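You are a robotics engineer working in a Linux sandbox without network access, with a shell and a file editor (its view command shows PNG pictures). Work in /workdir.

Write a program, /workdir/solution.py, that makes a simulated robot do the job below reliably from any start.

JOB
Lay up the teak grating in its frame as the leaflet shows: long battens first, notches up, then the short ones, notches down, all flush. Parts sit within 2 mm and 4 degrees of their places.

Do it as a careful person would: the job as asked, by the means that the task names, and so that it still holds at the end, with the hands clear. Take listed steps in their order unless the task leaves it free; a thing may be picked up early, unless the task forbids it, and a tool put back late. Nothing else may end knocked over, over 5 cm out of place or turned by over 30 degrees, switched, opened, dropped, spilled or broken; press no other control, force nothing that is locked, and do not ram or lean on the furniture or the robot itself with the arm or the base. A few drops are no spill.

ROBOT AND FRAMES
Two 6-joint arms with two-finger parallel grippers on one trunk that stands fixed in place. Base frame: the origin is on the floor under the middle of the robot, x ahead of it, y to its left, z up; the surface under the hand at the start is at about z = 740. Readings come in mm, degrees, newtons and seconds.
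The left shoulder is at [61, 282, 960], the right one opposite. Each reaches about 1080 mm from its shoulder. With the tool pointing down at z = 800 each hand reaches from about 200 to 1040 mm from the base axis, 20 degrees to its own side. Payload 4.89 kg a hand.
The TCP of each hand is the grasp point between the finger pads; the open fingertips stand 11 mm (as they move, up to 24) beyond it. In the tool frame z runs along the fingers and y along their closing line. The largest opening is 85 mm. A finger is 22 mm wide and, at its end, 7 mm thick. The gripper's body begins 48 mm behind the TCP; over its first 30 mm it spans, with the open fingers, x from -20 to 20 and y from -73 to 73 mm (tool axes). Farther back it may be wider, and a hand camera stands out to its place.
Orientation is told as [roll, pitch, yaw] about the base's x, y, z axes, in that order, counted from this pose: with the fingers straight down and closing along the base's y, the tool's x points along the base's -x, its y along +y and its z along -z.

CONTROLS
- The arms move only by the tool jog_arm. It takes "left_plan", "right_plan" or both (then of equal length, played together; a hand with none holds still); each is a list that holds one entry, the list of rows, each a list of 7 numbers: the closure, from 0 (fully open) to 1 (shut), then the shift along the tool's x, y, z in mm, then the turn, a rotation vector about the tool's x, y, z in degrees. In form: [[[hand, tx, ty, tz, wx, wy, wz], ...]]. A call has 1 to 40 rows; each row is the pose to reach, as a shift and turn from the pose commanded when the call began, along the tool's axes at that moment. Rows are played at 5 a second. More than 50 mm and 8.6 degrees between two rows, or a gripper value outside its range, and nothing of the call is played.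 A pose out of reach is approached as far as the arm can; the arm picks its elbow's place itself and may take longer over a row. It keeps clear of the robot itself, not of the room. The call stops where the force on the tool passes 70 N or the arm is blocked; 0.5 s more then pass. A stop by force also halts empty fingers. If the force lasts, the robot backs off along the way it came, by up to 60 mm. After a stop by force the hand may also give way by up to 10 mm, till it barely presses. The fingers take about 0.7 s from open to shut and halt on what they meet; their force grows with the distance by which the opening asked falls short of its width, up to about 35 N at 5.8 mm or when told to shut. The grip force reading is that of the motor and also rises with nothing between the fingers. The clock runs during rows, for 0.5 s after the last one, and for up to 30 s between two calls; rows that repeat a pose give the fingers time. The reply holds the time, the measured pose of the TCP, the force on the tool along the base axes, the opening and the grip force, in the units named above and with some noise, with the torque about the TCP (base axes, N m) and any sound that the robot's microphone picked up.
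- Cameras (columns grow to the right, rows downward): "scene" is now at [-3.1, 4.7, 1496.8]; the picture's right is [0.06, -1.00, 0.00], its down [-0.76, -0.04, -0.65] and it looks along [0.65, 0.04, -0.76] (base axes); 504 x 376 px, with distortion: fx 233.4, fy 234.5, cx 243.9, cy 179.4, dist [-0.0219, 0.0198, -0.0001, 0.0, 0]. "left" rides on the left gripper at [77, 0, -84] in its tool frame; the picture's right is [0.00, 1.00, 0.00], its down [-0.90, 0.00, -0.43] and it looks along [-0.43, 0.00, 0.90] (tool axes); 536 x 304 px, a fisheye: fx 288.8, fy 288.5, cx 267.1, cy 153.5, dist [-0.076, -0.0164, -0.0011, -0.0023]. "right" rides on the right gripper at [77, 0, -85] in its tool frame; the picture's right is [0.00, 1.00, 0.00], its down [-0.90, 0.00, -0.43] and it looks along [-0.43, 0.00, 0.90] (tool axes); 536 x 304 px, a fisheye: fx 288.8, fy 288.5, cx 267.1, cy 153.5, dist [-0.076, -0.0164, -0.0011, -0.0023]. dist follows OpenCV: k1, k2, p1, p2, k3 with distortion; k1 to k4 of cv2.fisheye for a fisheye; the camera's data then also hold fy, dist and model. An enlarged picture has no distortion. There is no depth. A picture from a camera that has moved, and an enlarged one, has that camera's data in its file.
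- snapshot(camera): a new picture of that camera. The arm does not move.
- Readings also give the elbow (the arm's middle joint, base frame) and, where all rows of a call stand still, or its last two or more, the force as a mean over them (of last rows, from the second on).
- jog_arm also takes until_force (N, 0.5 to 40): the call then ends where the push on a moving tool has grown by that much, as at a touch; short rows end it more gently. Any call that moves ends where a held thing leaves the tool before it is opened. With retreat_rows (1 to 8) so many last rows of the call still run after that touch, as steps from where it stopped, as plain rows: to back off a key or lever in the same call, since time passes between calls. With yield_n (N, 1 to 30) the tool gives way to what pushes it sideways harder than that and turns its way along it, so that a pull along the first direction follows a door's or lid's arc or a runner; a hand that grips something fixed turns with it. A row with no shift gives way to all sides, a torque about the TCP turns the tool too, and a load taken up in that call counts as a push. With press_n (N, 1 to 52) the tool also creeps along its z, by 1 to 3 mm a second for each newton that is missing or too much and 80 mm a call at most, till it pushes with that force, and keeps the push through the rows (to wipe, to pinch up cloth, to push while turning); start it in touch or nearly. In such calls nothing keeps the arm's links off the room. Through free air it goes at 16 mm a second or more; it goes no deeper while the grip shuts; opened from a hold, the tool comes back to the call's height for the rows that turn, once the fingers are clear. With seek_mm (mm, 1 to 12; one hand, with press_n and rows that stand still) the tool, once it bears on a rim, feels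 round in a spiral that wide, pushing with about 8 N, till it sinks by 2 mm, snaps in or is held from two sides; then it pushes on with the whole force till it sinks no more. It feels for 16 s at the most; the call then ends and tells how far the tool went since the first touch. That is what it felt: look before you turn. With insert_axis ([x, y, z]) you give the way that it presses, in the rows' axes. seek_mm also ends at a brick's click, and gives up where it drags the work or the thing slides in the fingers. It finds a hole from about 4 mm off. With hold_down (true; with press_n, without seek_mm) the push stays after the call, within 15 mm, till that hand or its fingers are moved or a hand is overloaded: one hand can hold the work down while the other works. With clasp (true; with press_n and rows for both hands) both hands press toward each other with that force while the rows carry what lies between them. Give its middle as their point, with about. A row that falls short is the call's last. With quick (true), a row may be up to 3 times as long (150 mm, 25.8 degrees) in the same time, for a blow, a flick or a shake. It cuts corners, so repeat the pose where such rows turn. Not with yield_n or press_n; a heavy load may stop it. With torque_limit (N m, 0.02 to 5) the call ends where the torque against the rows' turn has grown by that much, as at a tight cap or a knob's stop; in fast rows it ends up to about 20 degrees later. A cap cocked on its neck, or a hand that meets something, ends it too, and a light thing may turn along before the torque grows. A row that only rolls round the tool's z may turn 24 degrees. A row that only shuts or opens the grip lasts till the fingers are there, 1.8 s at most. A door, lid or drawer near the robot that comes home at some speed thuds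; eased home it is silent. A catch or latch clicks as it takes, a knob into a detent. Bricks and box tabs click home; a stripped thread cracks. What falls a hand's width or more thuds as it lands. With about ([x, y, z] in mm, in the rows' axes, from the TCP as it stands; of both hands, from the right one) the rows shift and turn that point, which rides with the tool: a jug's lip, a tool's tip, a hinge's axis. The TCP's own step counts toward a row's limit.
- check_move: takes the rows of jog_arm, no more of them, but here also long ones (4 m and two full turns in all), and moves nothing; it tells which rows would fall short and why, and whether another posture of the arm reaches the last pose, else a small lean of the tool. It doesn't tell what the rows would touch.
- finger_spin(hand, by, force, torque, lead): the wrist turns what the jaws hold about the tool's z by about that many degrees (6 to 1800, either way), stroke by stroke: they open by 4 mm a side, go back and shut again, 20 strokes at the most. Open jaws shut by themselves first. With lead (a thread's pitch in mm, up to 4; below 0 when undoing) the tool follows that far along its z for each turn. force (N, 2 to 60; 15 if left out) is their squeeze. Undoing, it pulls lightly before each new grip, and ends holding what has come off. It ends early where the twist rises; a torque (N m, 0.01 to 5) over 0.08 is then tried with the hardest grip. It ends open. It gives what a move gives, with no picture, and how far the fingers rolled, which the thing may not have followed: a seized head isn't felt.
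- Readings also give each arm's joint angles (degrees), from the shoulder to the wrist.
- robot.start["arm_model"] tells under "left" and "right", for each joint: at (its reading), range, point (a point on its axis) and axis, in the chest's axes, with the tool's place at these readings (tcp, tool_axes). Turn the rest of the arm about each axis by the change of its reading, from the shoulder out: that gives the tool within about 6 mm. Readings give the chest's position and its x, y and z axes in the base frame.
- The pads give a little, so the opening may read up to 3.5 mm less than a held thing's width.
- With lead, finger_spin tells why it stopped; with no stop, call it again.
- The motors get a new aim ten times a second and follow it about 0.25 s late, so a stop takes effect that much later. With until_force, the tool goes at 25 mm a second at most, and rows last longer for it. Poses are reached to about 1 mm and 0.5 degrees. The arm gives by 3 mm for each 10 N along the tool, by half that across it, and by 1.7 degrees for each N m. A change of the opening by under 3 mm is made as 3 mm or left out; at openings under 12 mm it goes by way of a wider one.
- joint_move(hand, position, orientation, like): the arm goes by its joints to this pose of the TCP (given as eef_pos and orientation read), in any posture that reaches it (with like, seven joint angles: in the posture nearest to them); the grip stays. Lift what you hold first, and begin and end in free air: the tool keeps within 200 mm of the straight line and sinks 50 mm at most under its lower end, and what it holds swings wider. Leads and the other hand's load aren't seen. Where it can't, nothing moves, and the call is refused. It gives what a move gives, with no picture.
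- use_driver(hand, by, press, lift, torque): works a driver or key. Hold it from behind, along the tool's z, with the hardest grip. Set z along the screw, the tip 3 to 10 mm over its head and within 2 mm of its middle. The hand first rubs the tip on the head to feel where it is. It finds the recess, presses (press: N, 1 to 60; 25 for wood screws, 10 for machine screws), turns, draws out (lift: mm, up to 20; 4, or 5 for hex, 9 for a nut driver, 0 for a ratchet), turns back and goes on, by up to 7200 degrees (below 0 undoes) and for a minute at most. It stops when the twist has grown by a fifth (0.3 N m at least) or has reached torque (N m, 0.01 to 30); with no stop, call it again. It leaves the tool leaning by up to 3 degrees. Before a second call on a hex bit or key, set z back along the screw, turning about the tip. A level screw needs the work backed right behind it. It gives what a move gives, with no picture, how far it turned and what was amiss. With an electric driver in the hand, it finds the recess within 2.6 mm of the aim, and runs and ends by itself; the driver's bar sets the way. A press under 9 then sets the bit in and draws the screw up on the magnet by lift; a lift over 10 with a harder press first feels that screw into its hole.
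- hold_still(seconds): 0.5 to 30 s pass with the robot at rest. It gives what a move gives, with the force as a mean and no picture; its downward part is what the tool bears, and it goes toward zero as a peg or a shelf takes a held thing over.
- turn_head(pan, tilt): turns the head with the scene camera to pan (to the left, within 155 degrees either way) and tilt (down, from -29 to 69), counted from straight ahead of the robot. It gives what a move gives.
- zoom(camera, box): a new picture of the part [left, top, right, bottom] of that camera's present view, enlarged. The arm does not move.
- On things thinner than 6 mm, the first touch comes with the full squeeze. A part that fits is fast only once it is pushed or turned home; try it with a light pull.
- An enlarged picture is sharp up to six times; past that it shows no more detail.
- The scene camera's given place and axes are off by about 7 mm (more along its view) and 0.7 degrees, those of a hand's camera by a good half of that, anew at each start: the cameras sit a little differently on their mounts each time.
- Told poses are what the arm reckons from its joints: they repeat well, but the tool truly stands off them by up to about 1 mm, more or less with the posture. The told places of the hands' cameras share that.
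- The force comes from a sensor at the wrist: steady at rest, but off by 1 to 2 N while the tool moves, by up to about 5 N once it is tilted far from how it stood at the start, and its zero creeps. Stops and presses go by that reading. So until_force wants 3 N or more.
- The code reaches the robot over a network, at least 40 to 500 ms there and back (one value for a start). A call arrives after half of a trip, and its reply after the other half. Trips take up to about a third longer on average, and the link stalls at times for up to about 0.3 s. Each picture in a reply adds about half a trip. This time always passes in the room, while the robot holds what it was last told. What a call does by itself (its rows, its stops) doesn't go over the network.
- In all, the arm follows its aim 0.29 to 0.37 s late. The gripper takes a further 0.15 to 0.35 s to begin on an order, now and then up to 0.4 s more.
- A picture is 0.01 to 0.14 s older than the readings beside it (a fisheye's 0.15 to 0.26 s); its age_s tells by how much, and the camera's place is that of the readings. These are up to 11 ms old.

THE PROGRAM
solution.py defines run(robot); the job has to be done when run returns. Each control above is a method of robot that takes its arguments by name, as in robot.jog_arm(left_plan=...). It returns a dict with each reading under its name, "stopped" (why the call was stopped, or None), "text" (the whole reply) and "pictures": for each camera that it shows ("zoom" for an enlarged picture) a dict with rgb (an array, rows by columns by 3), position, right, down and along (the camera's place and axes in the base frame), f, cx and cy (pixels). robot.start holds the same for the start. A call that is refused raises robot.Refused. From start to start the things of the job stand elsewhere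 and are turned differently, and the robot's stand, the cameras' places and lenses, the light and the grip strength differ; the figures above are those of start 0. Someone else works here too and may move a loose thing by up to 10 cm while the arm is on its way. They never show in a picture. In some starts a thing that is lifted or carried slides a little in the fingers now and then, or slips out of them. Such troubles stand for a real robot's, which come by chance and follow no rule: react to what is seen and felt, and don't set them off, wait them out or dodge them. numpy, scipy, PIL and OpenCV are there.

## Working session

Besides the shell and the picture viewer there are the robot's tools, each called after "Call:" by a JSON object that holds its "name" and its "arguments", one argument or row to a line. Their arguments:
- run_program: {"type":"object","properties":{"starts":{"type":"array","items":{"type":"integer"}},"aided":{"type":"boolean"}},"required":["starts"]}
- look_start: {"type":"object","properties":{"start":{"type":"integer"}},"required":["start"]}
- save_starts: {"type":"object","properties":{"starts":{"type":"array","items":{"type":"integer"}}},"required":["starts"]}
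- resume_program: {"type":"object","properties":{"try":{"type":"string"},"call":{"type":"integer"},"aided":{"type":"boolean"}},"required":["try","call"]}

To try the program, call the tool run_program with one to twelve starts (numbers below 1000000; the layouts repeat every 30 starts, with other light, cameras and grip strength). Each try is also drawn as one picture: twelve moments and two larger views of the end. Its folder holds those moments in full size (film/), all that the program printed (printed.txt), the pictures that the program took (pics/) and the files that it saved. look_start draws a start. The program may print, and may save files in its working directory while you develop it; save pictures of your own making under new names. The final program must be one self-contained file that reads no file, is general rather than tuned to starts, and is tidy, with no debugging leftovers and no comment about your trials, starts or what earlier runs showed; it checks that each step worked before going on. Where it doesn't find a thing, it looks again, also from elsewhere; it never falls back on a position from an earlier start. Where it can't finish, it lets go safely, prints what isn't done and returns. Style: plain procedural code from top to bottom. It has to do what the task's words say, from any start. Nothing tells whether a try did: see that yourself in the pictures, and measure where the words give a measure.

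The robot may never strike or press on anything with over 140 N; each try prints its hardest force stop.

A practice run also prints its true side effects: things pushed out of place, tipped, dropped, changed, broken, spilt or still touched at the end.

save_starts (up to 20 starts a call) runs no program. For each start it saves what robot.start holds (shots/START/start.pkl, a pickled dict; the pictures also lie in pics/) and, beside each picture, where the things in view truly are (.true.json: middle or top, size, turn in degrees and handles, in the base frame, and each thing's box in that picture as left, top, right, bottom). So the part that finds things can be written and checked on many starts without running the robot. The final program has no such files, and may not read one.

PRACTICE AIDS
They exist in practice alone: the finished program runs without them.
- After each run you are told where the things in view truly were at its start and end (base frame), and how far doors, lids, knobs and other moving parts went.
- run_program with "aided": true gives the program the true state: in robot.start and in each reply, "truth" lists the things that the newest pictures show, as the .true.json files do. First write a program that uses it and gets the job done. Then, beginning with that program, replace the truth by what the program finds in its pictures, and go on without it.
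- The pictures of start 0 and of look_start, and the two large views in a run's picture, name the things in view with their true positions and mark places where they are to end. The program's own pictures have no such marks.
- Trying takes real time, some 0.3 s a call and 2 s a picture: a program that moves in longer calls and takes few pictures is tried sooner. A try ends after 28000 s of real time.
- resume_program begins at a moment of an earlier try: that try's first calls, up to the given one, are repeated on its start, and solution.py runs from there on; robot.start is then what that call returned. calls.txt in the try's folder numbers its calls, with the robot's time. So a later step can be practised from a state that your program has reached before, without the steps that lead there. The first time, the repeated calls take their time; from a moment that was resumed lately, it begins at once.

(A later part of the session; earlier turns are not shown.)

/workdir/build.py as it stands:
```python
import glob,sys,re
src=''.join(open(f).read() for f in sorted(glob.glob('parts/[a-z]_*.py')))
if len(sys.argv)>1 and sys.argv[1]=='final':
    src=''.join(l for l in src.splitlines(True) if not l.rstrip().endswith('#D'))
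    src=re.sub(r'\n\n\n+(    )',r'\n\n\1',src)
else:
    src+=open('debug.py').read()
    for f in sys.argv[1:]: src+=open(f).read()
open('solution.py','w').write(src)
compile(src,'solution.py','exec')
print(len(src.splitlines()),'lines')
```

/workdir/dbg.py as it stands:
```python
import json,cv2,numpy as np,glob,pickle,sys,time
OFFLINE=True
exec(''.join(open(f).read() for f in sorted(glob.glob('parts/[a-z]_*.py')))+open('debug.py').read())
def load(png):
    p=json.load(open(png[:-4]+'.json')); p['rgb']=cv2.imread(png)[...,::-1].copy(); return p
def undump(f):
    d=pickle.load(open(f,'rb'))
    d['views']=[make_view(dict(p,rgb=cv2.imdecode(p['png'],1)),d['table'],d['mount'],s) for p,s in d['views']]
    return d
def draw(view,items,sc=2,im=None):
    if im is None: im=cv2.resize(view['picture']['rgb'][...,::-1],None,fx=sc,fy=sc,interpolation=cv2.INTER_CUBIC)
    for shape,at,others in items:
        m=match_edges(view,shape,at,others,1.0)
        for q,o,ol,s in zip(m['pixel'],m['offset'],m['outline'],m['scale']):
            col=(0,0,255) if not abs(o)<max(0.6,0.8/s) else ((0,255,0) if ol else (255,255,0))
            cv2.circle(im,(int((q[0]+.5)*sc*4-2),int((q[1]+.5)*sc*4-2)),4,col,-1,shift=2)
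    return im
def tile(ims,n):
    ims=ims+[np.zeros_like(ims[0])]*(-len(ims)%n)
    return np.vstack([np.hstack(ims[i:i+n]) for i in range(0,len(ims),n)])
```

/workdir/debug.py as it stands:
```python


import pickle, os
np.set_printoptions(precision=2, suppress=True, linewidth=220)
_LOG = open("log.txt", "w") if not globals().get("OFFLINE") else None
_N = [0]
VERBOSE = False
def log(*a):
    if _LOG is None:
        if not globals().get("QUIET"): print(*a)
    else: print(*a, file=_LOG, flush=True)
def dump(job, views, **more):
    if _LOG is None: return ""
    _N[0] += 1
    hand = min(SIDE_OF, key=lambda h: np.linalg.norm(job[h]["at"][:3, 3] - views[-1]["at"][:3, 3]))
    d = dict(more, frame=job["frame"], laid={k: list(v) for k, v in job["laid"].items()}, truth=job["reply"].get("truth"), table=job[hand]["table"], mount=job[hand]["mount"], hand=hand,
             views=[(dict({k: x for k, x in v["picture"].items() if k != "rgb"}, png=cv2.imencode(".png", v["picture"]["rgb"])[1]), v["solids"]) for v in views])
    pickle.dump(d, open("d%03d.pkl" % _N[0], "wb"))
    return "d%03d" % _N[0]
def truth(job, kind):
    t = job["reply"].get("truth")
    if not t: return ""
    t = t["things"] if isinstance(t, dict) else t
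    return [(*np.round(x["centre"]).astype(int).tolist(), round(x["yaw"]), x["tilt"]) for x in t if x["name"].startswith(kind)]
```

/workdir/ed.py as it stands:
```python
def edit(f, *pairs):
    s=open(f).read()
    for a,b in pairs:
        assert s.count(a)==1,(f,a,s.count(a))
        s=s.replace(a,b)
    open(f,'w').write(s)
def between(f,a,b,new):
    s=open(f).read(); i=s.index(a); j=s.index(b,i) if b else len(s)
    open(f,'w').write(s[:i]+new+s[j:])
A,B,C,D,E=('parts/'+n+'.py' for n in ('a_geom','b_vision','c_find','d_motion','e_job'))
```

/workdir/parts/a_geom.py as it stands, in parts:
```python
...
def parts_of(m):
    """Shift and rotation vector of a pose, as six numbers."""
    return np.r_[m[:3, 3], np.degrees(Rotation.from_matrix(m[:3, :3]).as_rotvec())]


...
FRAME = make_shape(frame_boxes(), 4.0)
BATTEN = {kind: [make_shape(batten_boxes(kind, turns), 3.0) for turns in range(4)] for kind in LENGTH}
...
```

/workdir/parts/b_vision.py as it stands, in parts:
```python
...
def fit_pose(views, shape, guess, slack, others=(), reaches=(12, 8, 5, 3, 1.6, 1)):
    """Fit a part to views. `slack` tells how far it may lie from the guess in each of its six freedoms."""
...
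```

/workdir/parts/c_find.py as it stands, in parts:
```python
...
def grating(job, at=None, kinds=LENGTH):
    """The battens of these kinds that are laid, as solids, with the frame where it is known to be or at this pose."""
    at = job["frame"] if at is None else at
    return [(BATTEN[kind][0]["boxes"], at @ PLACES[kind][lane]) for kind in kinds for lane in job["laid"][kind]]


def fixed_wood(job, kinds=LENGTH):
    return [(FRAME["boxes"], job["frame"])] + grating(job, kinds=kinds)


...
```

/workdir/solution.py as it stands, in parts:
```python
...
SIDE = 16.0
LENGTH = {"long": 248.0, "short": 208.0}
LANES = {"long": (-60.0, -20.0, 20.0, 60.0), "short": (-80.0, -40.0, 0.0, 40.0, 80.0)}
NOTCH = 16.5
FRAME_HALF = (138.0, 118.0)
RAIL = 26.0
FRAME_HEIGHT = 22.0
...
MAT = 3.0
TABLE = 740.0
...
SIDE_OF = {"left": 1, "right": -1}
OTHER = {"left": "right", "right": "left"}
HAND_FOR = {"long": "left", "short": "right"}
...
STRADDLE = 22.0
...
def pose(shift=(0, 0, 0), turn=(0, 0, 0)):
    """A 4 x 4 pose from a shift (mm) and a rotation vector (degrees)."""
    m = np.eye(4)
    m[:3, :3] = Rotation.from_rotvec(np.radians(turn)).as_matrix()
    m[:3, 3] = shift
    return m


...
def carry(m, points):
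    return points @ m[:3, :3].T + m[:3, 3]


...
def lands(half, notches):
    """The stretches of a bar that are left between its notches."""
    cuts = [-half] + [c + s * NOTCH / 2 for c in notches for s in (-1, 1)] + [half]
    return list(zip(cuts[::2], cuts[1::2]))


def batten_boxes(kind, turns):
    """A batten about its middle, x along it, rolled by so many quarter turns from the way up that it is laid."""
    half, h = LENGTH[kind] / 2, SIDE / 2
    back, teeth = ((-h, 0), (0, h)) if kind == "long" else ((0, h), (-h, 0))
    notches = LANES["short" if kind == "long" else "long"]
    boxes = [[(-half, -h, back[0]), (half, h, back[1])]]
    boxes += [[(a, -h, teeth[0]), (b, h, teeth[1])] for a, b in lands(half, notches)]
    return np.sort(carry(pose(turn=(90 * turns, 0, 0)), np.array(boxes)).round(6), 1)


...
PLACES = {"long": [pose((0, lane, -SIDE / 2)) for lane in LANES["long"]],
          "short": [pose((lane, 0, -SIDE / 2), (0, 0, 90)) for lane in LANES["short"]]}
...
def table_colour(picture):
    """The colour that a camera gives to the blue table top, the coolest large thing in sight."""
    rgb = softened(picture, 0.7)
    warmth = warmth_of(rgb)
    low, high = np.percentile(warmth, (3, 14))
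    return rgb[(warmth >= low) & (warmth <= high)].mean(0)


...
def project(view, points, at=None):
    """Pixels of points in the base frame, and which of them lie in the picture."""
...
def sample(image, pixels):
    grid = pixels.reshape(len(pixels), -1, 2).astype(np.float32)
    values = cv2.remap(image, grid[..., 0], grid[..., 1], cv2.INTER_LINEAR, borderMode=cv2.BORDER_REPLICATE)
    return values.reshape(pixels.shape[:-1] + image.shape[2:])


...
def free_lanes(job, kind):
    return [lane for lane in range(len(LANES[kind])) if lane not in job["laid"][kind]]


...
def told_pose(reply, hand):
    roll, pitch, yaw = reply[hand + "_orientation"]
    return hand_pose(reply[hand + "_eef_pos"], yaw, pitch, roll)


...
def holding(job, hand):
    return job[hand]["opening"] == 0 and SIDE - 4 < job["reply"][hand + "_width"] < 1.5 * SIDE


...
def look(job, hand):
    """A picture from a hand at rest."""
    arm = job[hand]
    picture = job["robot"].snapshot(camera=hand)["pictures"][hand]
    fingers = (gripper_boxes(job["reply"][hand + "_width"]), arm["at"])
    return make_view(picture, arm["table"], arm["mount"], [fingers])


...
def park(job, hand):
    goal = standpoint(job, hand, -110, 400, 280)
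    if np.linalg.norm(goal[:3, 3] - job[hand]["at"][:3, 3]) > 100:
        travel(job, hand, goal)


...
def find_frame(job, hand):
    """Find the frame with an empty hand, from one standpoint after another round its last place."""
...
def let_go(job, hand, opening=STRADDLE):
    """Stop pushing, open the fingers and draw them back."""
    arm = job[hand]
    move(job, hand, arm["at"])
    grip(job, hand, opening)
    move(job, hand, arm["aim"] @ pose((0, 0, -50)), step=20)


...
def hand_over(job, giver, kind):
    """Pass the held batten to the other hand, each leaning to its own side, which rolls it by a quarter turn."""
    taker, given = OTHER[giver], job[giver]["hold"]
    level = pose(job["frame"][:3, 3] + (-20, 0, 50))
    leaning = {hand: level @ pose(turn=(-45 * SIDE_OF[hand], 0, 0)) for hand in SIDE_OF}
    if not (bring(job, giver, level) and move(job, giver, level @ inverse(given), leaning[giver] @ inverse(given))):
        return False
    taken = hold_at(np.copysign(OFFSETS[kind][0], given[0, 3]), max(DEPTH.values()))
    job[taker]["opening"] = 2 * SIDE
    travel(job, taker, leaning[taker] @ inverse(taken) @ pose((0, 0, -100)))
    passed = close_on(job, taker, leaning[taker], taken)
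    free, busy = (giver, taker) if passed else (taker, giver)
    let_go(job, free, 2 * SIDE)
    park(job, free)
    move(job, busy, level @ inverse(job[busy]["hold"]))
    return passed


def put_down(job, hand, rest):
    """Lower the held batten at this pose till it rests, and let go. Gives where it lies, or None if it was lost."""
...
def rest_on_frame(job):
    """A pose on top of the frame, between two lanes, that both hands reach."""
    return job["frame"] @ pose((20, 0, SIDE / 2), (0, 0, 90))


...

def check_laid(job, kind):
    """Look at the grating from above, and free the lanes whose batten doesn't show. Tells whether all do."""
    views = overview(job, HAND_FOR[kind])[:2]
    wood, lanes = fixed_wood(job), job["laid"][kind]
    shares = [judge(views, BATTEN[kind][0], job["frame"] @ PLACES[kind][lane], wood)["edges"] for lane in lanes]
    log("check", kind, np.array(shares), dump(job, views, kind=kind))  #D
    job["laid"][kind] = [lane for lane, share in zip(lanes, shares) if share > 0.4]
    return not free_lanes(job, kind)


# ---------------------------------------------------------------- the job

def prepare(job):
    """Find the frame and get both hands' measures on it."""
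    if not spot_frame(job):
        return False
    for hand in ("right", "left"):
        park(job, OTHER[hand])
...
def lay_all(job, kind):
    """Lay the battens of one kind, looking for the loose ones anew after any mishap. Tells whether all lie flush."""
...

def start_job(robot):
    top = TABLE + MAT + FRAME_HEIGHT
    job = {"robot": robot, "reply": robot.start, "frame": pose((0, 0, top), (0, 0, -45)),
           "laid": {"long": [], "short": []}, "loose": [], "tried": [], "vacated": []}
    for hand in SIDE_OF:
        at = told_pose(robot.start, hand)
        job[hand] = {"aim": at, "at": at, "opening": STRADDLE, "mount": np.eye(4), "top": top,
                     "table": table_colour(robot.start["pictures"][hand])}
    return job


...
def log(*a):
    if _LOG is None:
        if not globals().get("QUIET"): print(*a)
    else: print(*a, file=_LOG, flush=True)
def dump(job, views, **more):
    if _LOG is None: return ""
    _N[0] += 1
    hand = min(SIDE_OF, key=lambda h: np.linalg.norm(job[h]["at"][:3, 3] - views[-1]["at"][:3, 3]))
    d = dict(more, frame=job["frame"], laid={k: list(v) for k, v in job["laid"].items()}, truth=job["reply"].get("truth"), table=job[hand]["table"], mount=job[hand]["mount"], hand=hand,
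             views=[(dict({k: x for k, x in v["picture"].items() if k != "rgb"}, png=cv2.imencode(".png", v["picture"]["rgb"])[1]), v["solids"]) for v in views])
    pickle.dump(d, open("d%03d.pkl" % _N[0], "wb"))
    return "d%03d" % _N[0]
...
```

```bash
cd /workdir && python - <<'EOF'
exec(open('ed.py').read())
between(E,'def check_laid(','\n\n# ---------------------------------------------------------------- the job','''def check_laid(job, kind):
    """Look at the grating from above, and free the lanes in which the dark mat shows. Tells whether all are filled."""
    hand = HAND_FOR[kind]
    park(job, OTHER[hand])
    find_frame(job, hand)
    view = look(job, hand)

    def light(at, spots):
        return np.median(sample(view["rgb"], project(view, carry(at, np.array(spots)))[0])[:, 0])

    rail = light(job["frame"], [(side * (FRAME_HALF[0] - 7), y, 0) for side in (-1, 1) for y in LANES["long"]])
    between_notches = [(x, 0, SIDE / 2) for x in np.convolve(NOTCHES[kind], (0.5, 0.5), "valid")]
    log("check", kind, np.array([light(job["frame"] @ at, between_notches) / rail for at in PLACES[kind]]), dump(job, [view], kind=kind))  #D
    job["laid"][kind] = [lane for lane in job["laid"][kind]
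                         if light(job["frame"] @ PLACES[kind][lane], between_notches) > 0.65 * rail]
    return not free_lanes(job, kind)
''')
edit(A,('NOTCH = 16.5\n','NOTCHES = {"long": LANES["short"], "short": LANES["long"]}\nNOTCH = 16.5\n'),
 ('''    notches = LANES["short" if kind == "long" else "long"]\n''',''),
 ('lands(half, notches)]\n    return np.sort','lands(half, NOTCHES[kind])]\n    return np.sort'))
edit(E,('''    free, busy = (giver, taker) if passed else (taker, giver)
    let_go(job, free, 2 * SIDE)
''','''    if passed:
        let_go(job, giver, 2 * SIDE)
    free, busy = (giver, taker) if passed else (taker, giver)
'''))
between(E,'def start_job(',None,'''def lay_grating(job):
    if not prepare(job):
        print("The frame wasn't found.")
    elif lay_all(job, "long"):
        lay_all(job, "short")


def clear_hands(job):
    """Put down what is still held, and take both hands away from the work."""
    for hand in SIDE_OF:
        if holding(job, hand):
            put_down(job, hand, rest_on_frame(job))
        park(job, hand)


def start_job(robot):
    """All that is known during the job. Till the frame is seen, its place is taken to be under the hands."""
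    top = TABLE + MAT + FRAME_HEIGHT
    x, y, _ = np.mean([robot.start[hand + "_eef_pos"] for hand in SIDE_OF], 0)
    job = {"robot": robot, "reply": robot.start, "frame": pose((x, y, top), (0, 0, -45)),
           "laid": {"long": [], "short": []}, "loose": [], "tried": [], "vacated": []}
    for hand in SIDE_OF:
        at = told_pose(robot.start, hand)
        job[hand] = {"aim": at, "at": at, "opening": STRADDLE, "mount": np.eye(4), "top": top,
                     "table": table_colour(robot.start["pictures"][hand])}
    return job


def run(robot):
    job = start_job(robot)
    for stage in (lay_grating, clear_hands):
        try:
            stage(job)
        except robot.Refused as refusal:
            print("The robot refused a move:", refusal)
    for kind in LENGTH:
        if free_lanes(job, kind):
            print(f"Not done: {len(free_lanes(job, kind))} of the {kind} battens aren't laid flush.")
''')
EOF
python build.py final && cp solution.py final_v2.py && python build.py
```

```text
1041 lines
1090 lines
```

Call:
{"name": "run_program", "arguments": {
  "starts": [65,76,83,67]
}}

```text
start 65: the program ran to its end; ended at 603 s after 258 calls; force stops 0; side effects: none; picture: runs/012_start65/film.png
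truly, at the start (base frame, mm): grating frame middle [637.0, 162.0, 754.0], turned 176.0 degrees; long batten middle [583.0, 522.0, 748.0], turned -93.0 degrees; long batten middle [630.0, 495.0, 748.0], turned -95.0 degrees; long batten middle [683.0, 456.0, 748.0], turned -89.0 degrees; long batten middle [777.0, 558.0, 748.0], turned 82.0 degrees; short batten middle [585.0, -54.0, 748.0], turned -9.0 degrees; short batten middle [597.0, -112.0, 748.0], turned 4.0 degrees; short batten middle [626.0, -163.0, 748.0], turned -1.0 degrees; short batten middle [671.0, -210.0, 748.0], turned 4.0 degrees; short batten middle [646.0, -342.0, 748.0], turned 127.0 degrees
truly, at the end (base frame, mm): grating frame middle [638.0, 164.0, 754.0], turned 176.0 degrees; long batten middle [639.0, 184.0, 757.0], turned -4.0 degrees; long batten middle [636.0, 144.0, 757.0], turned -4.0 degrees; long batten middle [634.0, 104.0, 757.0], turned -4.0 degrees; long batten middle [642.0, 224.0, 757.0], turned 176.0 degrees; short batten middle [558.0, 169.0, 757.0], turned 86.0 degrees; short batten middle [598.0, 166.0, 757.0], turned 86.0 degrees; short batten middle [638.0, 164.0, 757.0], turned 86.0 degrees; short batten middle [678.0, 161.0, 757.0], turned 86.0 degrees; short batten middle [717.0, 158.0, 757.0], turned -94.0 degrees; leaflet middle [922.0, -233.0, 873.0], turned -83.0 degrees

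start 76: the program ran to its end; ended at 505 s after 266 calls; force stops 0; side effects: none; picture: runs/012_start76/film.png
truly, at the start (base frame, mm): grating frame middle [543.0, 129.0, 754.0], turned 0.0 degrees; long batten middle [458.0, 465.0, 748.0], turned 82.0 degrees; long batten middle [513.0, 406.0, 748.0], turned -89.0 degrees; long batten middle [587.0, 409.0, 748.0], turned -92.0 degrees; long batten middle [657.0, 534.0, 748.0], turned -105.0 degrees; short batten middle [473.0, -83.0, 748.0], turned -6.0 degrees; short batten middle [584.0, -169.0, 748.0], turned -1.0 degrees; short batten middle [484.0, -220.0, 748.0], turned -172.0 degrees; short batten middle [533.0, -272.0, 748.0], turned 2.0 degrees; short batten middle [534.0, -390.0, 748.0], turned -132.0 degrees; leaflet middle [829.0, -226.0, 873.0], turned -98.0 degrees; leaflet middle [821.0, 400.0, 873.0], turned 90.0 degrees
truly, at the end (base frame, mm): grating frame middle [545.0, 128.0, 754.0], turned -1.0 degrees; long batten middle [545.0, 148.0, 757.0], turned 179.0 degrees; long batten middle [544.0, 68.0, 757.0], turned -1.0 degrees; long batten middle [544.0, 108.0, 757.0], turned -1.0 degrees; long batten middle [545.0, 188.0, 757.0], turned -1.0 degrees; short batten middle [465.0, 129.0, 757.0], turned 89.0 degrees; short batten middle [505.0, 129.0, 757.0], turned 89.0 degrees; short batten middle [545.0, 128.0, 757.0], turned -91.0 degrees; short batten middle [585.0, 128.0, 757.0], turned 89.0 degrees; short batten middle [624.0, 127.0, 757.0], turned -91.0 degrees; leaflet middle [829.0, -226.0, 873.0], turned -98.0 degrees

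start 83: the program ran to its end; ended at 761 s after 356 calls; force stops 0; side effects: none; picture: runs/012_start83/film.png
truly, at the start (base frame, mm): grating frame middle [547.0, 111.0, 754.0], turned -169.0 degrees; long batten middle [473.0, 504.0, 748.0], turned 79.0 degrees; long batten middle [545.0, 405.0, 748.0], turned -91.0 degrees; long batten middle [588.0, 403.0, 748.0], turned 89.0 degrees; long batten middle [657.0, 492.0, 748.0], turned 99.0 degrees; short batten middle [558.0, -119.0, 748.0], turned -175.0 degrees; short batten middle [574.0, -163.0, 748.0], turned -1.0 degrees; short batten middle [497.0, -214.0, 748.0], turned 2.0 degrees; short batten middle [552.0, -278.0, 748.0], turned -173.0 degrees; short batten middle [548.0, -365.0, 748.0], turned -23.0 degrees; leaflet middle [832.0, -243.0, 873.0], turned -91.0 degrees; leaflet middle [821.0, 400.0, 873.0], turned 90.0 degrees
truly, at the end (base frame, mm): grating frame middle [547.0, 111.0, 754.0], turned -169.0 degrees; long batten middle [536.0, 170.0, 757.0], turned -169.0 degrees; long batten middle [558.0, 53.0, 757.0], turned 11.0 degrees; long batten middle [550.0, 92.0, 757.0], turned 11.0 degrees; long batten middle [543.0, 131.0, 757.0], turned -169.0 degrees; short batten middle [468.0, 96.0, 757.0], turned -79.0 degrees; short batten middle [508.0, 104.0, 757.0], turned 101.0 degrees; short batten middle [547.0, 111.0, 757.0], turned 101.0 degrees; short batten middle [625.0, 126.0, 757.0], turned 101.0 degrees; short batten middle [586.0, 119.0, 757.0], turned 101.0 degrees; leaflet middle [832.0, -243.0, 873.0], turned -91.0 degrees

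start 67: the program ran to its end; ended at 755 s after 366 calls; force stops 0; side effects: none; picture: runs/012_start67/film.png
truly, at the start (base frame, mm): grating frame middle [705.0, -50.0, 754.0], turned -90.0 degrees; long batten middle [580.0, 293.0, 748.0], turned -71.0 degrees; long batten middle [686.0, 292.0, 748.0], turned -91.0 degrees; long batten middle [737.0, 337.0, 748.0], turned -94.0 degrees; long batten middle [812.0, 370.0, 748.0], turned -86.0 degrees; short batten middle [764.0, -273.0, 748.0], turned -2.0 degrees; short batten middle [719.0, -325.0, 748.0], turned -2.0 degrees; short batten middle [714.0, -366.0, 748.0], turned 3.0 degrees; short batten middle [684.0, -442.0, 748.0], turned -15.0 degrees; short batten middle [728.0, -512.0, 748.0], turned 178.0 degrees; leaflet middle [971.0, 250.0, 873.0], turned 90.0 degrees; leaflet middle [992.0, -391.0, 873.0], turned -92.0 degrees
truly, at the end (base frame, mm): grating frame middle [716.0, -90.0, 754.0], turned -86.0 degrees; long batten middle [656.0, -95.0, 757.0], turned -86.0 degrees; long batten middle [736.0, -89.0, 757.0], turned 94.0 degrees; long batten middle [696.0, -92.0, 757.0], turned -86.0 degrees; long batten middle [776.0, -86.0, 757.0], turned -86.0 degrees; short batten middle [710.0, -11.0, 757.0], turned 4.0 degrees; short batten middle [722.0, -170.0, 757.0], turned 4.0 degrees; short batten middle [713.0, -51.0, 757.0], turned 4.0 degrees; short batten middle [716.0, -90.0, 757.0], turned 4.0 degrees; short batten middle [719.0, -130.0, 757.0], turned -176.0 degrees; leaflet middle [971.0, 250.0, 873.0], turned 90.0 degrees; leaflet middle [992.0, -391.0, 873.0], turned -92.0 degrees
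```

```bash
cd /workdir && cat > chk.py <<'EOF'
import sys,re,glob
# summary of logs
for r in sorted(glob.glob('runs/%s_*'%sys.argv[1])):
    L=open(r+'/log.txt').read().splitlines()
    print(r,'surveys',sum(l.startswith('survey') for l in L),'inspects',sum(' inspect ' in l for l in L),'aside',sum('set aside' in l for l in L),'!!',sum('!!' in l for l in L), 'printed:',open(r+'/printed.txt').read().strip()[:200])
    for l in L:
        if any(k in l for k in ('!!','check','set aside','DROP','blocked','thud')): print('    ',l[:170])
EOF
python chk.py 012
```

```text
runs/012_start65 surveys 2 inspects 9 aside 0 !! 6 printed: 
        !! right 12 [643.3 155.1 767.1] [  0.17   0.7  -14.1    0.2    0.     0.2 ] 0.0 stopped in row 12 (right hand): the force on the tool changed by as much as was asked; 
        !! left 43 [643.4 160.8 766.5] [  0.08   0.66 -13.5   -0.2   -0.     0.1 ] 0.0 stopped in row 12 (left hand): the force on the tool changed by as much as was asked; th
     check long [0.97 0.95 1.01 0.91] d010
        !! right 572 [720.7 219.1 839.6] [ 18.34   0.99 -31.5    0.3   -0.3   -0.04] 0.0 
        !! right 577 [711.5  77.3 815.9] [ 0.44  0.44 -7.8  -0.2   0.1  -0.04] 0.0 
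        !! right 584 [720.7 217.1 839.6] [ 20.33   0.86 -31.5    0.1   -0.    -0.04] 0.0 
        !! right 589 [711.9  77.5 818.5] [  0.21   0.05 -10.4    0.     0.     0.06] 0.0 
     check short [1.25 1.32 1.32 1.26 1.29] d022
runs/012_start67 surveys 5 inspects 12 aside 3 !! 9 printed: 
        !! right 11 [704.9 -42.6 767. ] [ -0.39  -0.01 -14.     0.1   -0.1    0.2 ] 0.0 stopped in row 13 (right hand): the force on the tool changed by as much as was asked; 
        !! right 35 [721.2 -78.8 766.7] [ -0.41  -0.12 -13.7    0.     0.2   -0.2 ] 0.0 stopped in row 13 (right hand): the force on the tool changed by as much as was asked; 
        !! left 63 [726.1 -83.5 766.6] [  0.37  -0.54 -13.6   -0.1    0.1    0.1 ] 0.0 stopped in row 13 (left hand): the force on the tool changed by as much as was asked; th
        !! left 80 [ 773.   -21.3 1092.3] [ 7.51 -4.92 22.3   0.13 -0.39  7.4 ] 22.1 
        !! left 200 [685.3 351.7 765.7] [-0.08 -1.59 -8.54 -0.19 -0.52 -0.22] 16.1 stopped in row 14 (left hand): the force on the tool changed by as much as was asked; the 
       set aside left 0 [684.71 290.7  748.68]
        !! left 208 [ 772.9   -8.4 1102.7] [ 3.52 12.12 12.    0.01 -0.3   3.3 ] 22.3 
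        !! left 407 [ 779.2 -153.5  838.7] [ 33.57  -1.45 -31.1   -0.1   -0.6   -0.19] 0.0 
     check long [1.04 0.95 0.94 0.94] d016
        !! right 502 [ 680.2 -323.6  817.3] [-0.02 -0.09 -0.1   0.3   0.2   0.08] 0.0 stopped in row 4 (right hand): the held thing left the tool; the commanded pose is now th
       set aside right 0 None
        !! right 631 [ 639.9 -326.   816.9] [0.52 0.44 0.3  0.1  0.   0.35] 0.0 stopped in row 4 (right hand): the held thing left the tool; the commanded pose is now the
       set aside right 0 None
     check short [1.22 1.28 1.25 1.29 1.28] d032
runs/012_start76 surveys 3 inspects 10 aside 0 !! 2 printed: 
        !! right 11 [538.6 135.2 766.6] [ -0.38  -0.2  -13.6   -0.2   -0.     0.1 ] 0.0 stopped in row 13 (right hand): the force on the tool changed by as much as was asked; 
        !! left 35 [540.8 123.8 767.2] [ -0.04   0.36 -14.2   -0.1   -0.2   -0.  ] 0.0 stopped in row 12 (left hand): the force on the tool changed by as much as was asked; th
     check long [1.02 1.03 1.09 1.01] d012
     check short [1.3  1.39 1.38 1.34 1.37] d024
runs/012_start83 surveys 4 inspects 13 aside 4 !! 6 printed: 
        !! right 12 [549.7 110.6 766.8] [ -0.35  -0.42 -13.8   -0.2   -0.     0.1 ] 0.0 stopped in row 13 (right hand): the force on the tool changed by as much as was asked; 
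        !! left 40 [546.8 107.8 766.9] [ -0.57   0.5  -13.9   -0.1   -0.1    0.1 ] 0.0 stopped in row 13 (left hand): the force on the tool changed by as much as was asked; th
        !! left 133 [588.6 462.6 811.8] [ 0.1  -0.05  0.1  -0.2  -0.1  -0.1 ] 0.0 stopped in row 4 (left hand): the held thing left the tool; the commanded pose is now the 
       set aside left 0 None
     check long [0.98 1.01 0.99 1.07] d013
        !! right 525 [ 513.4 -198.2  817.3] [229.54 131.53   0.    -0.09  -0.06  68.05] 0.0 stopped in row 5 (right hand): the held thing left the tool; the commanded pose is 
       set aside right 0 None
        !! left 642 [574.4  75.3 795.4] [ -0.81   0.39 -36.5    0.1    0.2    0.09] 16.0 stopped in row 7 (left hand): the force on the tool changed by as much as was asked; t
       set aside left 3 [566.79 114.64 776.54]
        !! left 699 [545.3 364.5 766.2] [ 0.38  0.57 -7.3  -0.1  -0.    0.12] 16.0 stopped in row 15 (left hand): the force on the tool changed by as much as was asked; the 
       set aside left 0 [546.31 404.49 747.2 ]
     check short [1.22 1.29 1.28 1.26 1.25] d029
```

```bash
cd /workdir && tail -22 runs/012_start65/log.txt | cut -c1-200; echo; grep -vE "peak|frame_in|calibration|mount" runs/012_start67/log.txt | sed -n 1,75p | cut -c1-190
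```

```text
  far    [-0.7  -0.44 16.27  0.01  2.71 -0.25] F [ 0.5 -1.2  0.5] T [-0.09  0.05 -0.18] 15.8
  near   [ 0.35 -0.85 11.14 -0.29  0.21 -0.05] F [ 0.9 -2.6  1.5] T [-0.12  0.15  0.03] 15.8
  press  [-0.22 -0.57 -0.27 -0.29  0.21 -0.15] F [ 0.9 -2.9  3.4] T [-0.11  0.11 -0.02] 15.8
  pressed [-0.1 -0.1] 0.0
short right 533 inspect [ 647.4  -344.9   746.58] -53.1 offset 40 d020
      fit [ 646.62 -342.74  748.49] [  0.37  -0.07 -53.01] turns 0 edges 0.99 cross 0.96
  in hand [-0.12  0.56  0.3  -0.02  0.44 -0.08] 0.89 1.00 frame [-0.16  0.17  0.52  0.    0.08 -0.04] 0.84 d021
  far    [-1.26 -0.38 15.81  0.2   2.74 -0.05] F [ 0.4 -0.4  0. ] T [ 0.07  0.09 -0.  ] 15.8
  near   [ 0.27 -0.1  11.12  0.01  0.54 -0.15] F [ 0.7 -0.2  0.6] T [ 0.    0.11 -0.02] 15.8
  press  [ 0.18 -0.36 -0.28 -0.09  0.54 -0.15] F [-0.5  1.9  8.4] T [-0.02  0.12  0.05] 15.8
   !! right 572 [720.7 219.1 839.6] [ 18.34   0.99 -31.5    0.3   -0.3   -0.04] 0.0 
   !! right 577 [711.5  77.3 815.9] [ 0.44  0.44 -7.8  -0.2   0.1  -0.04] 0.0 
  pressed [13.4  0. ] 0.0
   !! right 584 [720.7 217.1 839.6] [ 20.33   0.86 -31.5    0.1   -0.    -0.04] 0.0 
   !! right 589 [711.9  77.5 818.5] [  0.21   0.05 -10.4    0.     0.     0.06] 0.0 
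  pressed [-0.2 -0.3] 0.0
      peak 0.55 [586.65 166.01 754.1 ] 0
      peak 0.27 [628.26 161.62 754.1 ] 170
      peak 0.22 [631.7  162.17 754.1 ] 8
   frame_in [585.09 166.24 765.79] -3.9 0.35
   frame_in [638.85 162.6  765.25] -3.9 0.68
check short [1.25 1.32 1.32 1.26 1.29] d022

   !! right 11 [704.9 -42.6 767. ] [ -0.39  -0.01 -14.     0.1   -0.1    0.2 ] 0.0 stopped in row 13 (right hand): the force on the tool changed by as much as was asked; the
   !! right 35 [721.2 -78.8 766.7] [ -0.41  -0.12 -13.7    0.     0.2   -0.2 ] 0.0 stopped in row 13 (right hand): the force on the tool changed by as much as was asked; the
   !! left 63 [726.1 -83.5 766.6] [  0.37  -0.54 -13.6   -0.1    0.1    0.1 ] 0.0 stopped in row 13 (left hand): the force on the tool changed by as much as was asked; the 
   !! left 80 [ 773.   -21.3 1092.3] [ 7.51 -4.92 22.3   0.13 -0.39  7.4 ] 22.1 
survey long left d001
      fit [579.69 292.46 747.71] [ -2.76   0.22 108.64] turns 0 edges 0.87 cross 0.97
      fit [685.19 290.53 747.12] [-1.61  0.04 89.11] turns 0 edges 0.90 cross 0.95
      fit [736.58 335.8  746.72] [-5.17  0.28 85.78] turns 0 edges 0.90 cross 0.89
      fit [811.49 369.62 746.46] [-5.6   0.24 94.31] turns 0 edges 0.85 cross 0.76
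   found 4 of 4 
long left 96 inspect [685.19 290.53 747.12] -90.9 offset 60 d002
      fit [685.99 290.38 747.  ] [  0.9   -0.13 -90.84] turns 0 edges 0.95 cross 0.96
  in hand [-0.13  0.26 -1.81 -0.02  1.81 -0.25] 0.92 0.93 frame [-0.14  0.74 -0.09 -0.04  0.07  0.06] 0.93 d003
  far    [-0.8  -0.45 15.2   0.02  2.54 -0.15] F [ 0.1 -0.5 -0.6] T [ 0.03  0.02 -0.02] 16.1
  near   [-0.05 -0.33 13.09  0.02  0.74  0.05] F [-0.7 -1.6  6.5] T [-0.01  0.24  0.06] 16.1
  near   [-0.15 -0.07 13.23 -0.07 -0.16 -0.06] F [-2.5 -2.3  7.9] T [-0.04  0.21  0.02] 16.1
  press  [-0.11  0.13 13.34 -0.07 -0.26 -0.06] F [-2.2 -2.3  8.3] T [-0.03  0.23 -0.02] 16.1
  wiggle [-0.18  0.19 12.83  0.13 -0.06 -0.15] F [-2.7 -0.8 11.8] T [-0.03  0.13 -0.02] 16.1
  wiggle [-0.38  0.43 12.23  0.23 -0.06 -0.05] F [-1.9 -0.9 11.6] T [ 0.02  0.22 -0.01] 16.1
  in hand [-0.29 -0.18 -0.47 -0.03  1.85  0.17] 0.79 0.68 frame [-3.21  0.77 -0.85 -0.1   0.09  2.93] 0.51 d004
  in hand [-0.26 -0.4  -0.64 -0.02  1.87  0.13] 0.76 0.62 frame [ 0.53 -1.63 -0.28 -0.08  0.06  0.06] 0.92 d005
  far    [-0.7  -0.32 15.4   0.05  2.62  0.07] F [-0.1 -0.2 -0.3] T [ 0.04 -0.02  0.03] 16.1
  near   [-0.04 -0.05 13.82 -0.05  0.42  0.06] F [ 0.4 -0.9  6. ] T [0.02 0.18 0.03] 16.1
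  near   [-0.74 -0.82 12.64 -0.05  0.02 -0.14] F [-0.6 -3.   7.5] T [-0.03  0.19  0.01] 16.1
  press  [-0.81 -0.68 12.75  0.05 -0.08 -0.13] F [-0.2 -1.   7.5] T [-0.01  0.19 -0.03] 16.1
  wiggle [-0.46  0.23 12.65 -0.15 -0.08 -0.14] F [-3.7 -2.6 11.6] T [ 0.    0.06 -0.14] 16.1
  wiggle [-0.41  0.56 12.34 -0.05  0.12 -0.14] F [-3.9 -2.8 11.3] T [ 0.03  0.13 -0.13] 16.1
  in hand [-1.65 -0.19 -0.02 -0.02  1.25 -0.35] 0.65 0.46 frame [ 1.18 -1.06  0.01 -0.03  0.    1.16] 0.36 d006
   !! left 200 [685.3 351.7 765.7] [-0.08 -1.59 -8.54 -0.19 -0.52 -0.22] 16.1 stopped in row 14 (left hand): the force on the tool changed by as much as was asked; the 
  set aside left 0 [684.71 290.7  748.68]
   !! left 208 [ 772.9   -8.4 1102.7] [ 3.52 12.12 12.    0.01 -0.3   3.3 ] 22.3 
survey long left d007
      fit [580.24 292.55 746.49] [ -3.81  -0.06 108.71] turns 0 edges 0.89 cross 0.95
      fit [684.78 292.66 747.33] [-1.03  0.09 89.71] turns 0 edges 0.85 cross 0.90
      fit [811.   369.43 746.83] [-6.22  0.19 94.51] turns 0 edges 0.84 cross 0.83
      fit [736.06 335.23 747.54] [-5.8   0.12 85.86] turns 0 edges 0.88 cross 0.92
   found 4 of 4 
long left 224 inspect [580.24 292.55 746.49] -71.3 offset 60 d008
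      fit [580.72 292.14 747.47] [  0.65  -0.1  -71.31] turns 0 edges 0.95 cross 0.91
  in hand [-0.16  0.23 -0.74 -0.04  0.17 -0.31] 0.98 1.00 frame [-0.36  0.5  -0.29 -0.06  0.03 -0.01] 0.95 d009
  far    [-1.31 -0.97 14.89 -0.38  2.33 -0.23] F [-0.3  0.1 -0.5] T [-0.   -0.02  0.03] 16.1
  near   [ 0.37 -0.35 10.66 -0.18  0.53  0.06] F [-0.3 -0.8 -0.1] T [ 0.04 -0.   -0.02] 16.1
  press  [ 0.08 -0.28 -0.74 -0.08  0.53  0.06] F [-2.1 -2.2  7.7] T [-0.03  0.03 -0.03] 16.1
  pressed [-0.1  0.1] 0.0
long left 271 inspect [736.06 335.23 747.54] -94.1 offset 60 d010
      fit [736.91 335.82 747.41] [  0.69  -0.06 -94.2 ] turns 0 edges 0.93 cross 0.86
  in hand [ 0.59  0.33 -0.6  -0.06 -0.05 -0.26] 0.99 1.00 frame [-0.16 -0.19 -0.47 -0.02  0.19  0.25] 0.93 d011
  far    [-0.9  -0.22 15.33 -0.05  2.46 -0.15] F [-0.8 -0.8 -0.1] T [-0.02 -0.11 -0.11] 16.1
  near   [-0.52 -0.09 11.14  0.16  0.06  0.15] F [-0.1 -0.4 -0.6] T [ 0.07 -0.03  0.03] 16.1
  press  [-0.11  0.08 -0.35  0.16 -0.04 -0.05] F [-2.2 -1.5  7.3] T [-0.13 -0.14 -0.07] 16.1
  pressed [-0.1  0.2] 0.0
long left 322 inspect [684.78 292.66 747.33] 89.7 offset 60 d012
      fit [685.12 293.69 747.38] [-1.04  0.24 89.61] turns 0 edges 0.88 cross 0.75
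  in hand [-0.14  0.01  0.2  -0.03  0.28 -0.34] 0.92 0.91 frame [ 0.12  0.5  -0.1  -0.31  0.14  0.03] 0.92 d013
  far    [-1.26 -0.58 15.81 -0.02  2.34 -0.35] F [ 0.3 -0.5 -0.7] T [-0.05  0.03 -0.11] 16.1
  near   [ 0.47 -0.52 10.98 -0.32  0.54 -0.06] F [-1.6 -0.6  0.7] T [ 0.02 -0.16 -0.05] 16.1
  press  [ 0.35 -0.62 -0.42 -0.22  0.64 -0.06] F [-1.9 -3.   8.4] T [ 0.07  0.01 -0.06] 16.1
  pressed [0. 0.] 0.0
long left 373 inspect [811.   369.43 746.83] -85.5 offset 60 d014
      fit [811.76 368.82 746.84] [  0.32  -0.14 -85.58] turns 0 edges 0.91 cross 0.86
  in hand [-0.68  0.02 -2.18  0.    2.65 -0.14] 0.93 0.95 frame [ 0.42 -0.14 -0.28 -0.3   0.04 -0.01] 0.87 d015
  far    [-0.69 -0.39 15.43  0.2   2.21 -0.06] F [-0.1 -1.  -0.6] T [ 0.01  0.03 -0.12] 16.1
  near   [ 0.53 -0.31 10.71 -0.09  0.4   0.13] F [-0.1 -0.1 -0.2] T [0.04 0.01 0.01] 16.1
  press  [ 0.24 -0.3   0.01  0.01  0.41  0.03] F [-1.3 -2.4  9.2] T [-0.13  0.02 -0.01] 16.1
   !! left 407 [ 779.2 -153.5  838.7] [ 33.57  -1.45 -31.1   -0.1   -0.6   -0.19] 0.0 
  pressed [ 0.1 -0.2] 0.0
check long [1.04 0.95 0.94 0.94] d016
survey short right d017
      fit [ 714.78 -366.78  746.95] [-0.37 -0.23  3.06] turns 0 edges 0.81 cross 0.71
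      fit [ 720.63 -326.06  746.94] [ -0.32   0.05 178.05] turns 0 edges 0.74 cross 0.66
      fit [ 728.83 -513.12  746.3 ] [  3.02   0.37 178.22] turns 0 edges 0.91 cross 0.86
      fit [ 684.59 -443.46  746.45] [  0.15  -0.28 164.68] turns 0 edges 0.91 cross 0.87
      fit [ 764.82 -273.6   747.18] [  2.28  -0.61 178.05] turns 0 edges 0.83 cross 0.77
   found 5 of 5 
short right 446 inspect [ 764.82 -273.6   747.18] -2.0 offset 40 d018
```

```bash
cd /workdir && grep -E "frame_in|calibration|mount" runs/012_start67/log.txt | head -20; cat > t11.py <<'EOF'
exec(open('dbg.py').read())
ims=[]
run=sys.argv[1]
for f in sys.argv[2:]:
    d=undump(f'runs/{run}/{f}.pkl'); kind=d['kind']; views=d['views']; shape=BATTEN[kind][0]
    job={'frame':d['frame'],'laid':d['laid'],'loose':[]}
    batten = fit_pose(views, shape, d['at'], (5, 1, 2, 0.5, 2, 1.5), fixed_wood(job), (10, 5, 2, 1.6, 1))
    oth=grating(job) + [(shape["boxes"], batten["at"])]
    frame = fit_pose(views, FRAME, job["frame"], (3, 3, 1, 0.3, 0.3, 1),oth, (5, 3, 1.6, 1))
    print(f,parts_of(frame['at']),frame['edges'],parts_of(batten['at']),batten['edges'])
    ims.append(draw(views[0],[(shape,batten['at'],fixed_wood(job)),(FRAME,frame['at'],oth)],sc=2))
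cv2.imwrite('view/m.png',tile(ims,2))
EOF
python t11.py 012_start67 d003 d004 d005 d006
```

```text
   frame_in [701.36 -31.36 767.23] -90.3 0.96
   frame_in [704.51 -42.59 771.25] -90.3 0.87
right calibration views [0.54 0.11 0.16 0.19] 765.0
   frame_in [720.79 -78.68 770.34] -90.4 0.8
right calibration views [0.83 0.85 0.86 0.85] 764.7
right mount [ -4.53   0.39   7.3    0.3   -0.37  -0.37 722.14 -85.9  -90.25] [0.4  0.5  0.63 0.47]
   frame_in [726.47 -82.96 760.41] -90.2 0.81
left calibration views [0.86 0.86 0.85 0.84] 764.6
left mount [ -1.02  -0.4   -6.12   0.4   -0.32  -0.23 720.51 -86.38 -90.11] [0.37 0.44 0.42 0.39]
   frame_in [720.36 -86.79 764.79] -90.2 0.86
   frame_in [717.18 -82.89 764.78] -87.2 0.89
   frame_in [716.42 -90.52 764.85] -86.1 0.88
   frame_in [715.15 -91.69 764.48] -86.0 0.87
   frame_in [715.32 -91.55 764.54] -85.6 0.79
   frame_in [717.21 -90.84 763.68] -85.6 0.81
   frame_in [717.49 -91.12 764.14] -85.7 0.78
   frame_in [717.55 -90.85 764.06] -85.6 0.77
   frame_in [716.9  -90.63 764.42] -85.7 0.78
d003 [721.1  -86.66 764.51   0.02   0.08 -90.09] 0.9325513196480938 [659.55 -58.79 778.18   1.57   1.59 -90.44] 0.9210526315789473
d004 [721.87 -83.45 763.75  -0.01   0.15 -87.17] 0.5108108108108108 [660.24 -58.97 779.81   1.19   1.88 -89.98] 0.7866666666666666
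d005 [715.58 -83.5  764.32  -0.01   0.11 -87.18] 0.9185393258426966 [654.71 -57.6  779.25   1.33   1.44 -87.21] 0.7638888888888888
d006 [714.57 -84.73 764.61  -0.02   0.02 -86.02] 0.36464088397790057 [653.59 -57.33 780.93   1.15   0.79 -87.34] 0.6493506493506493
```

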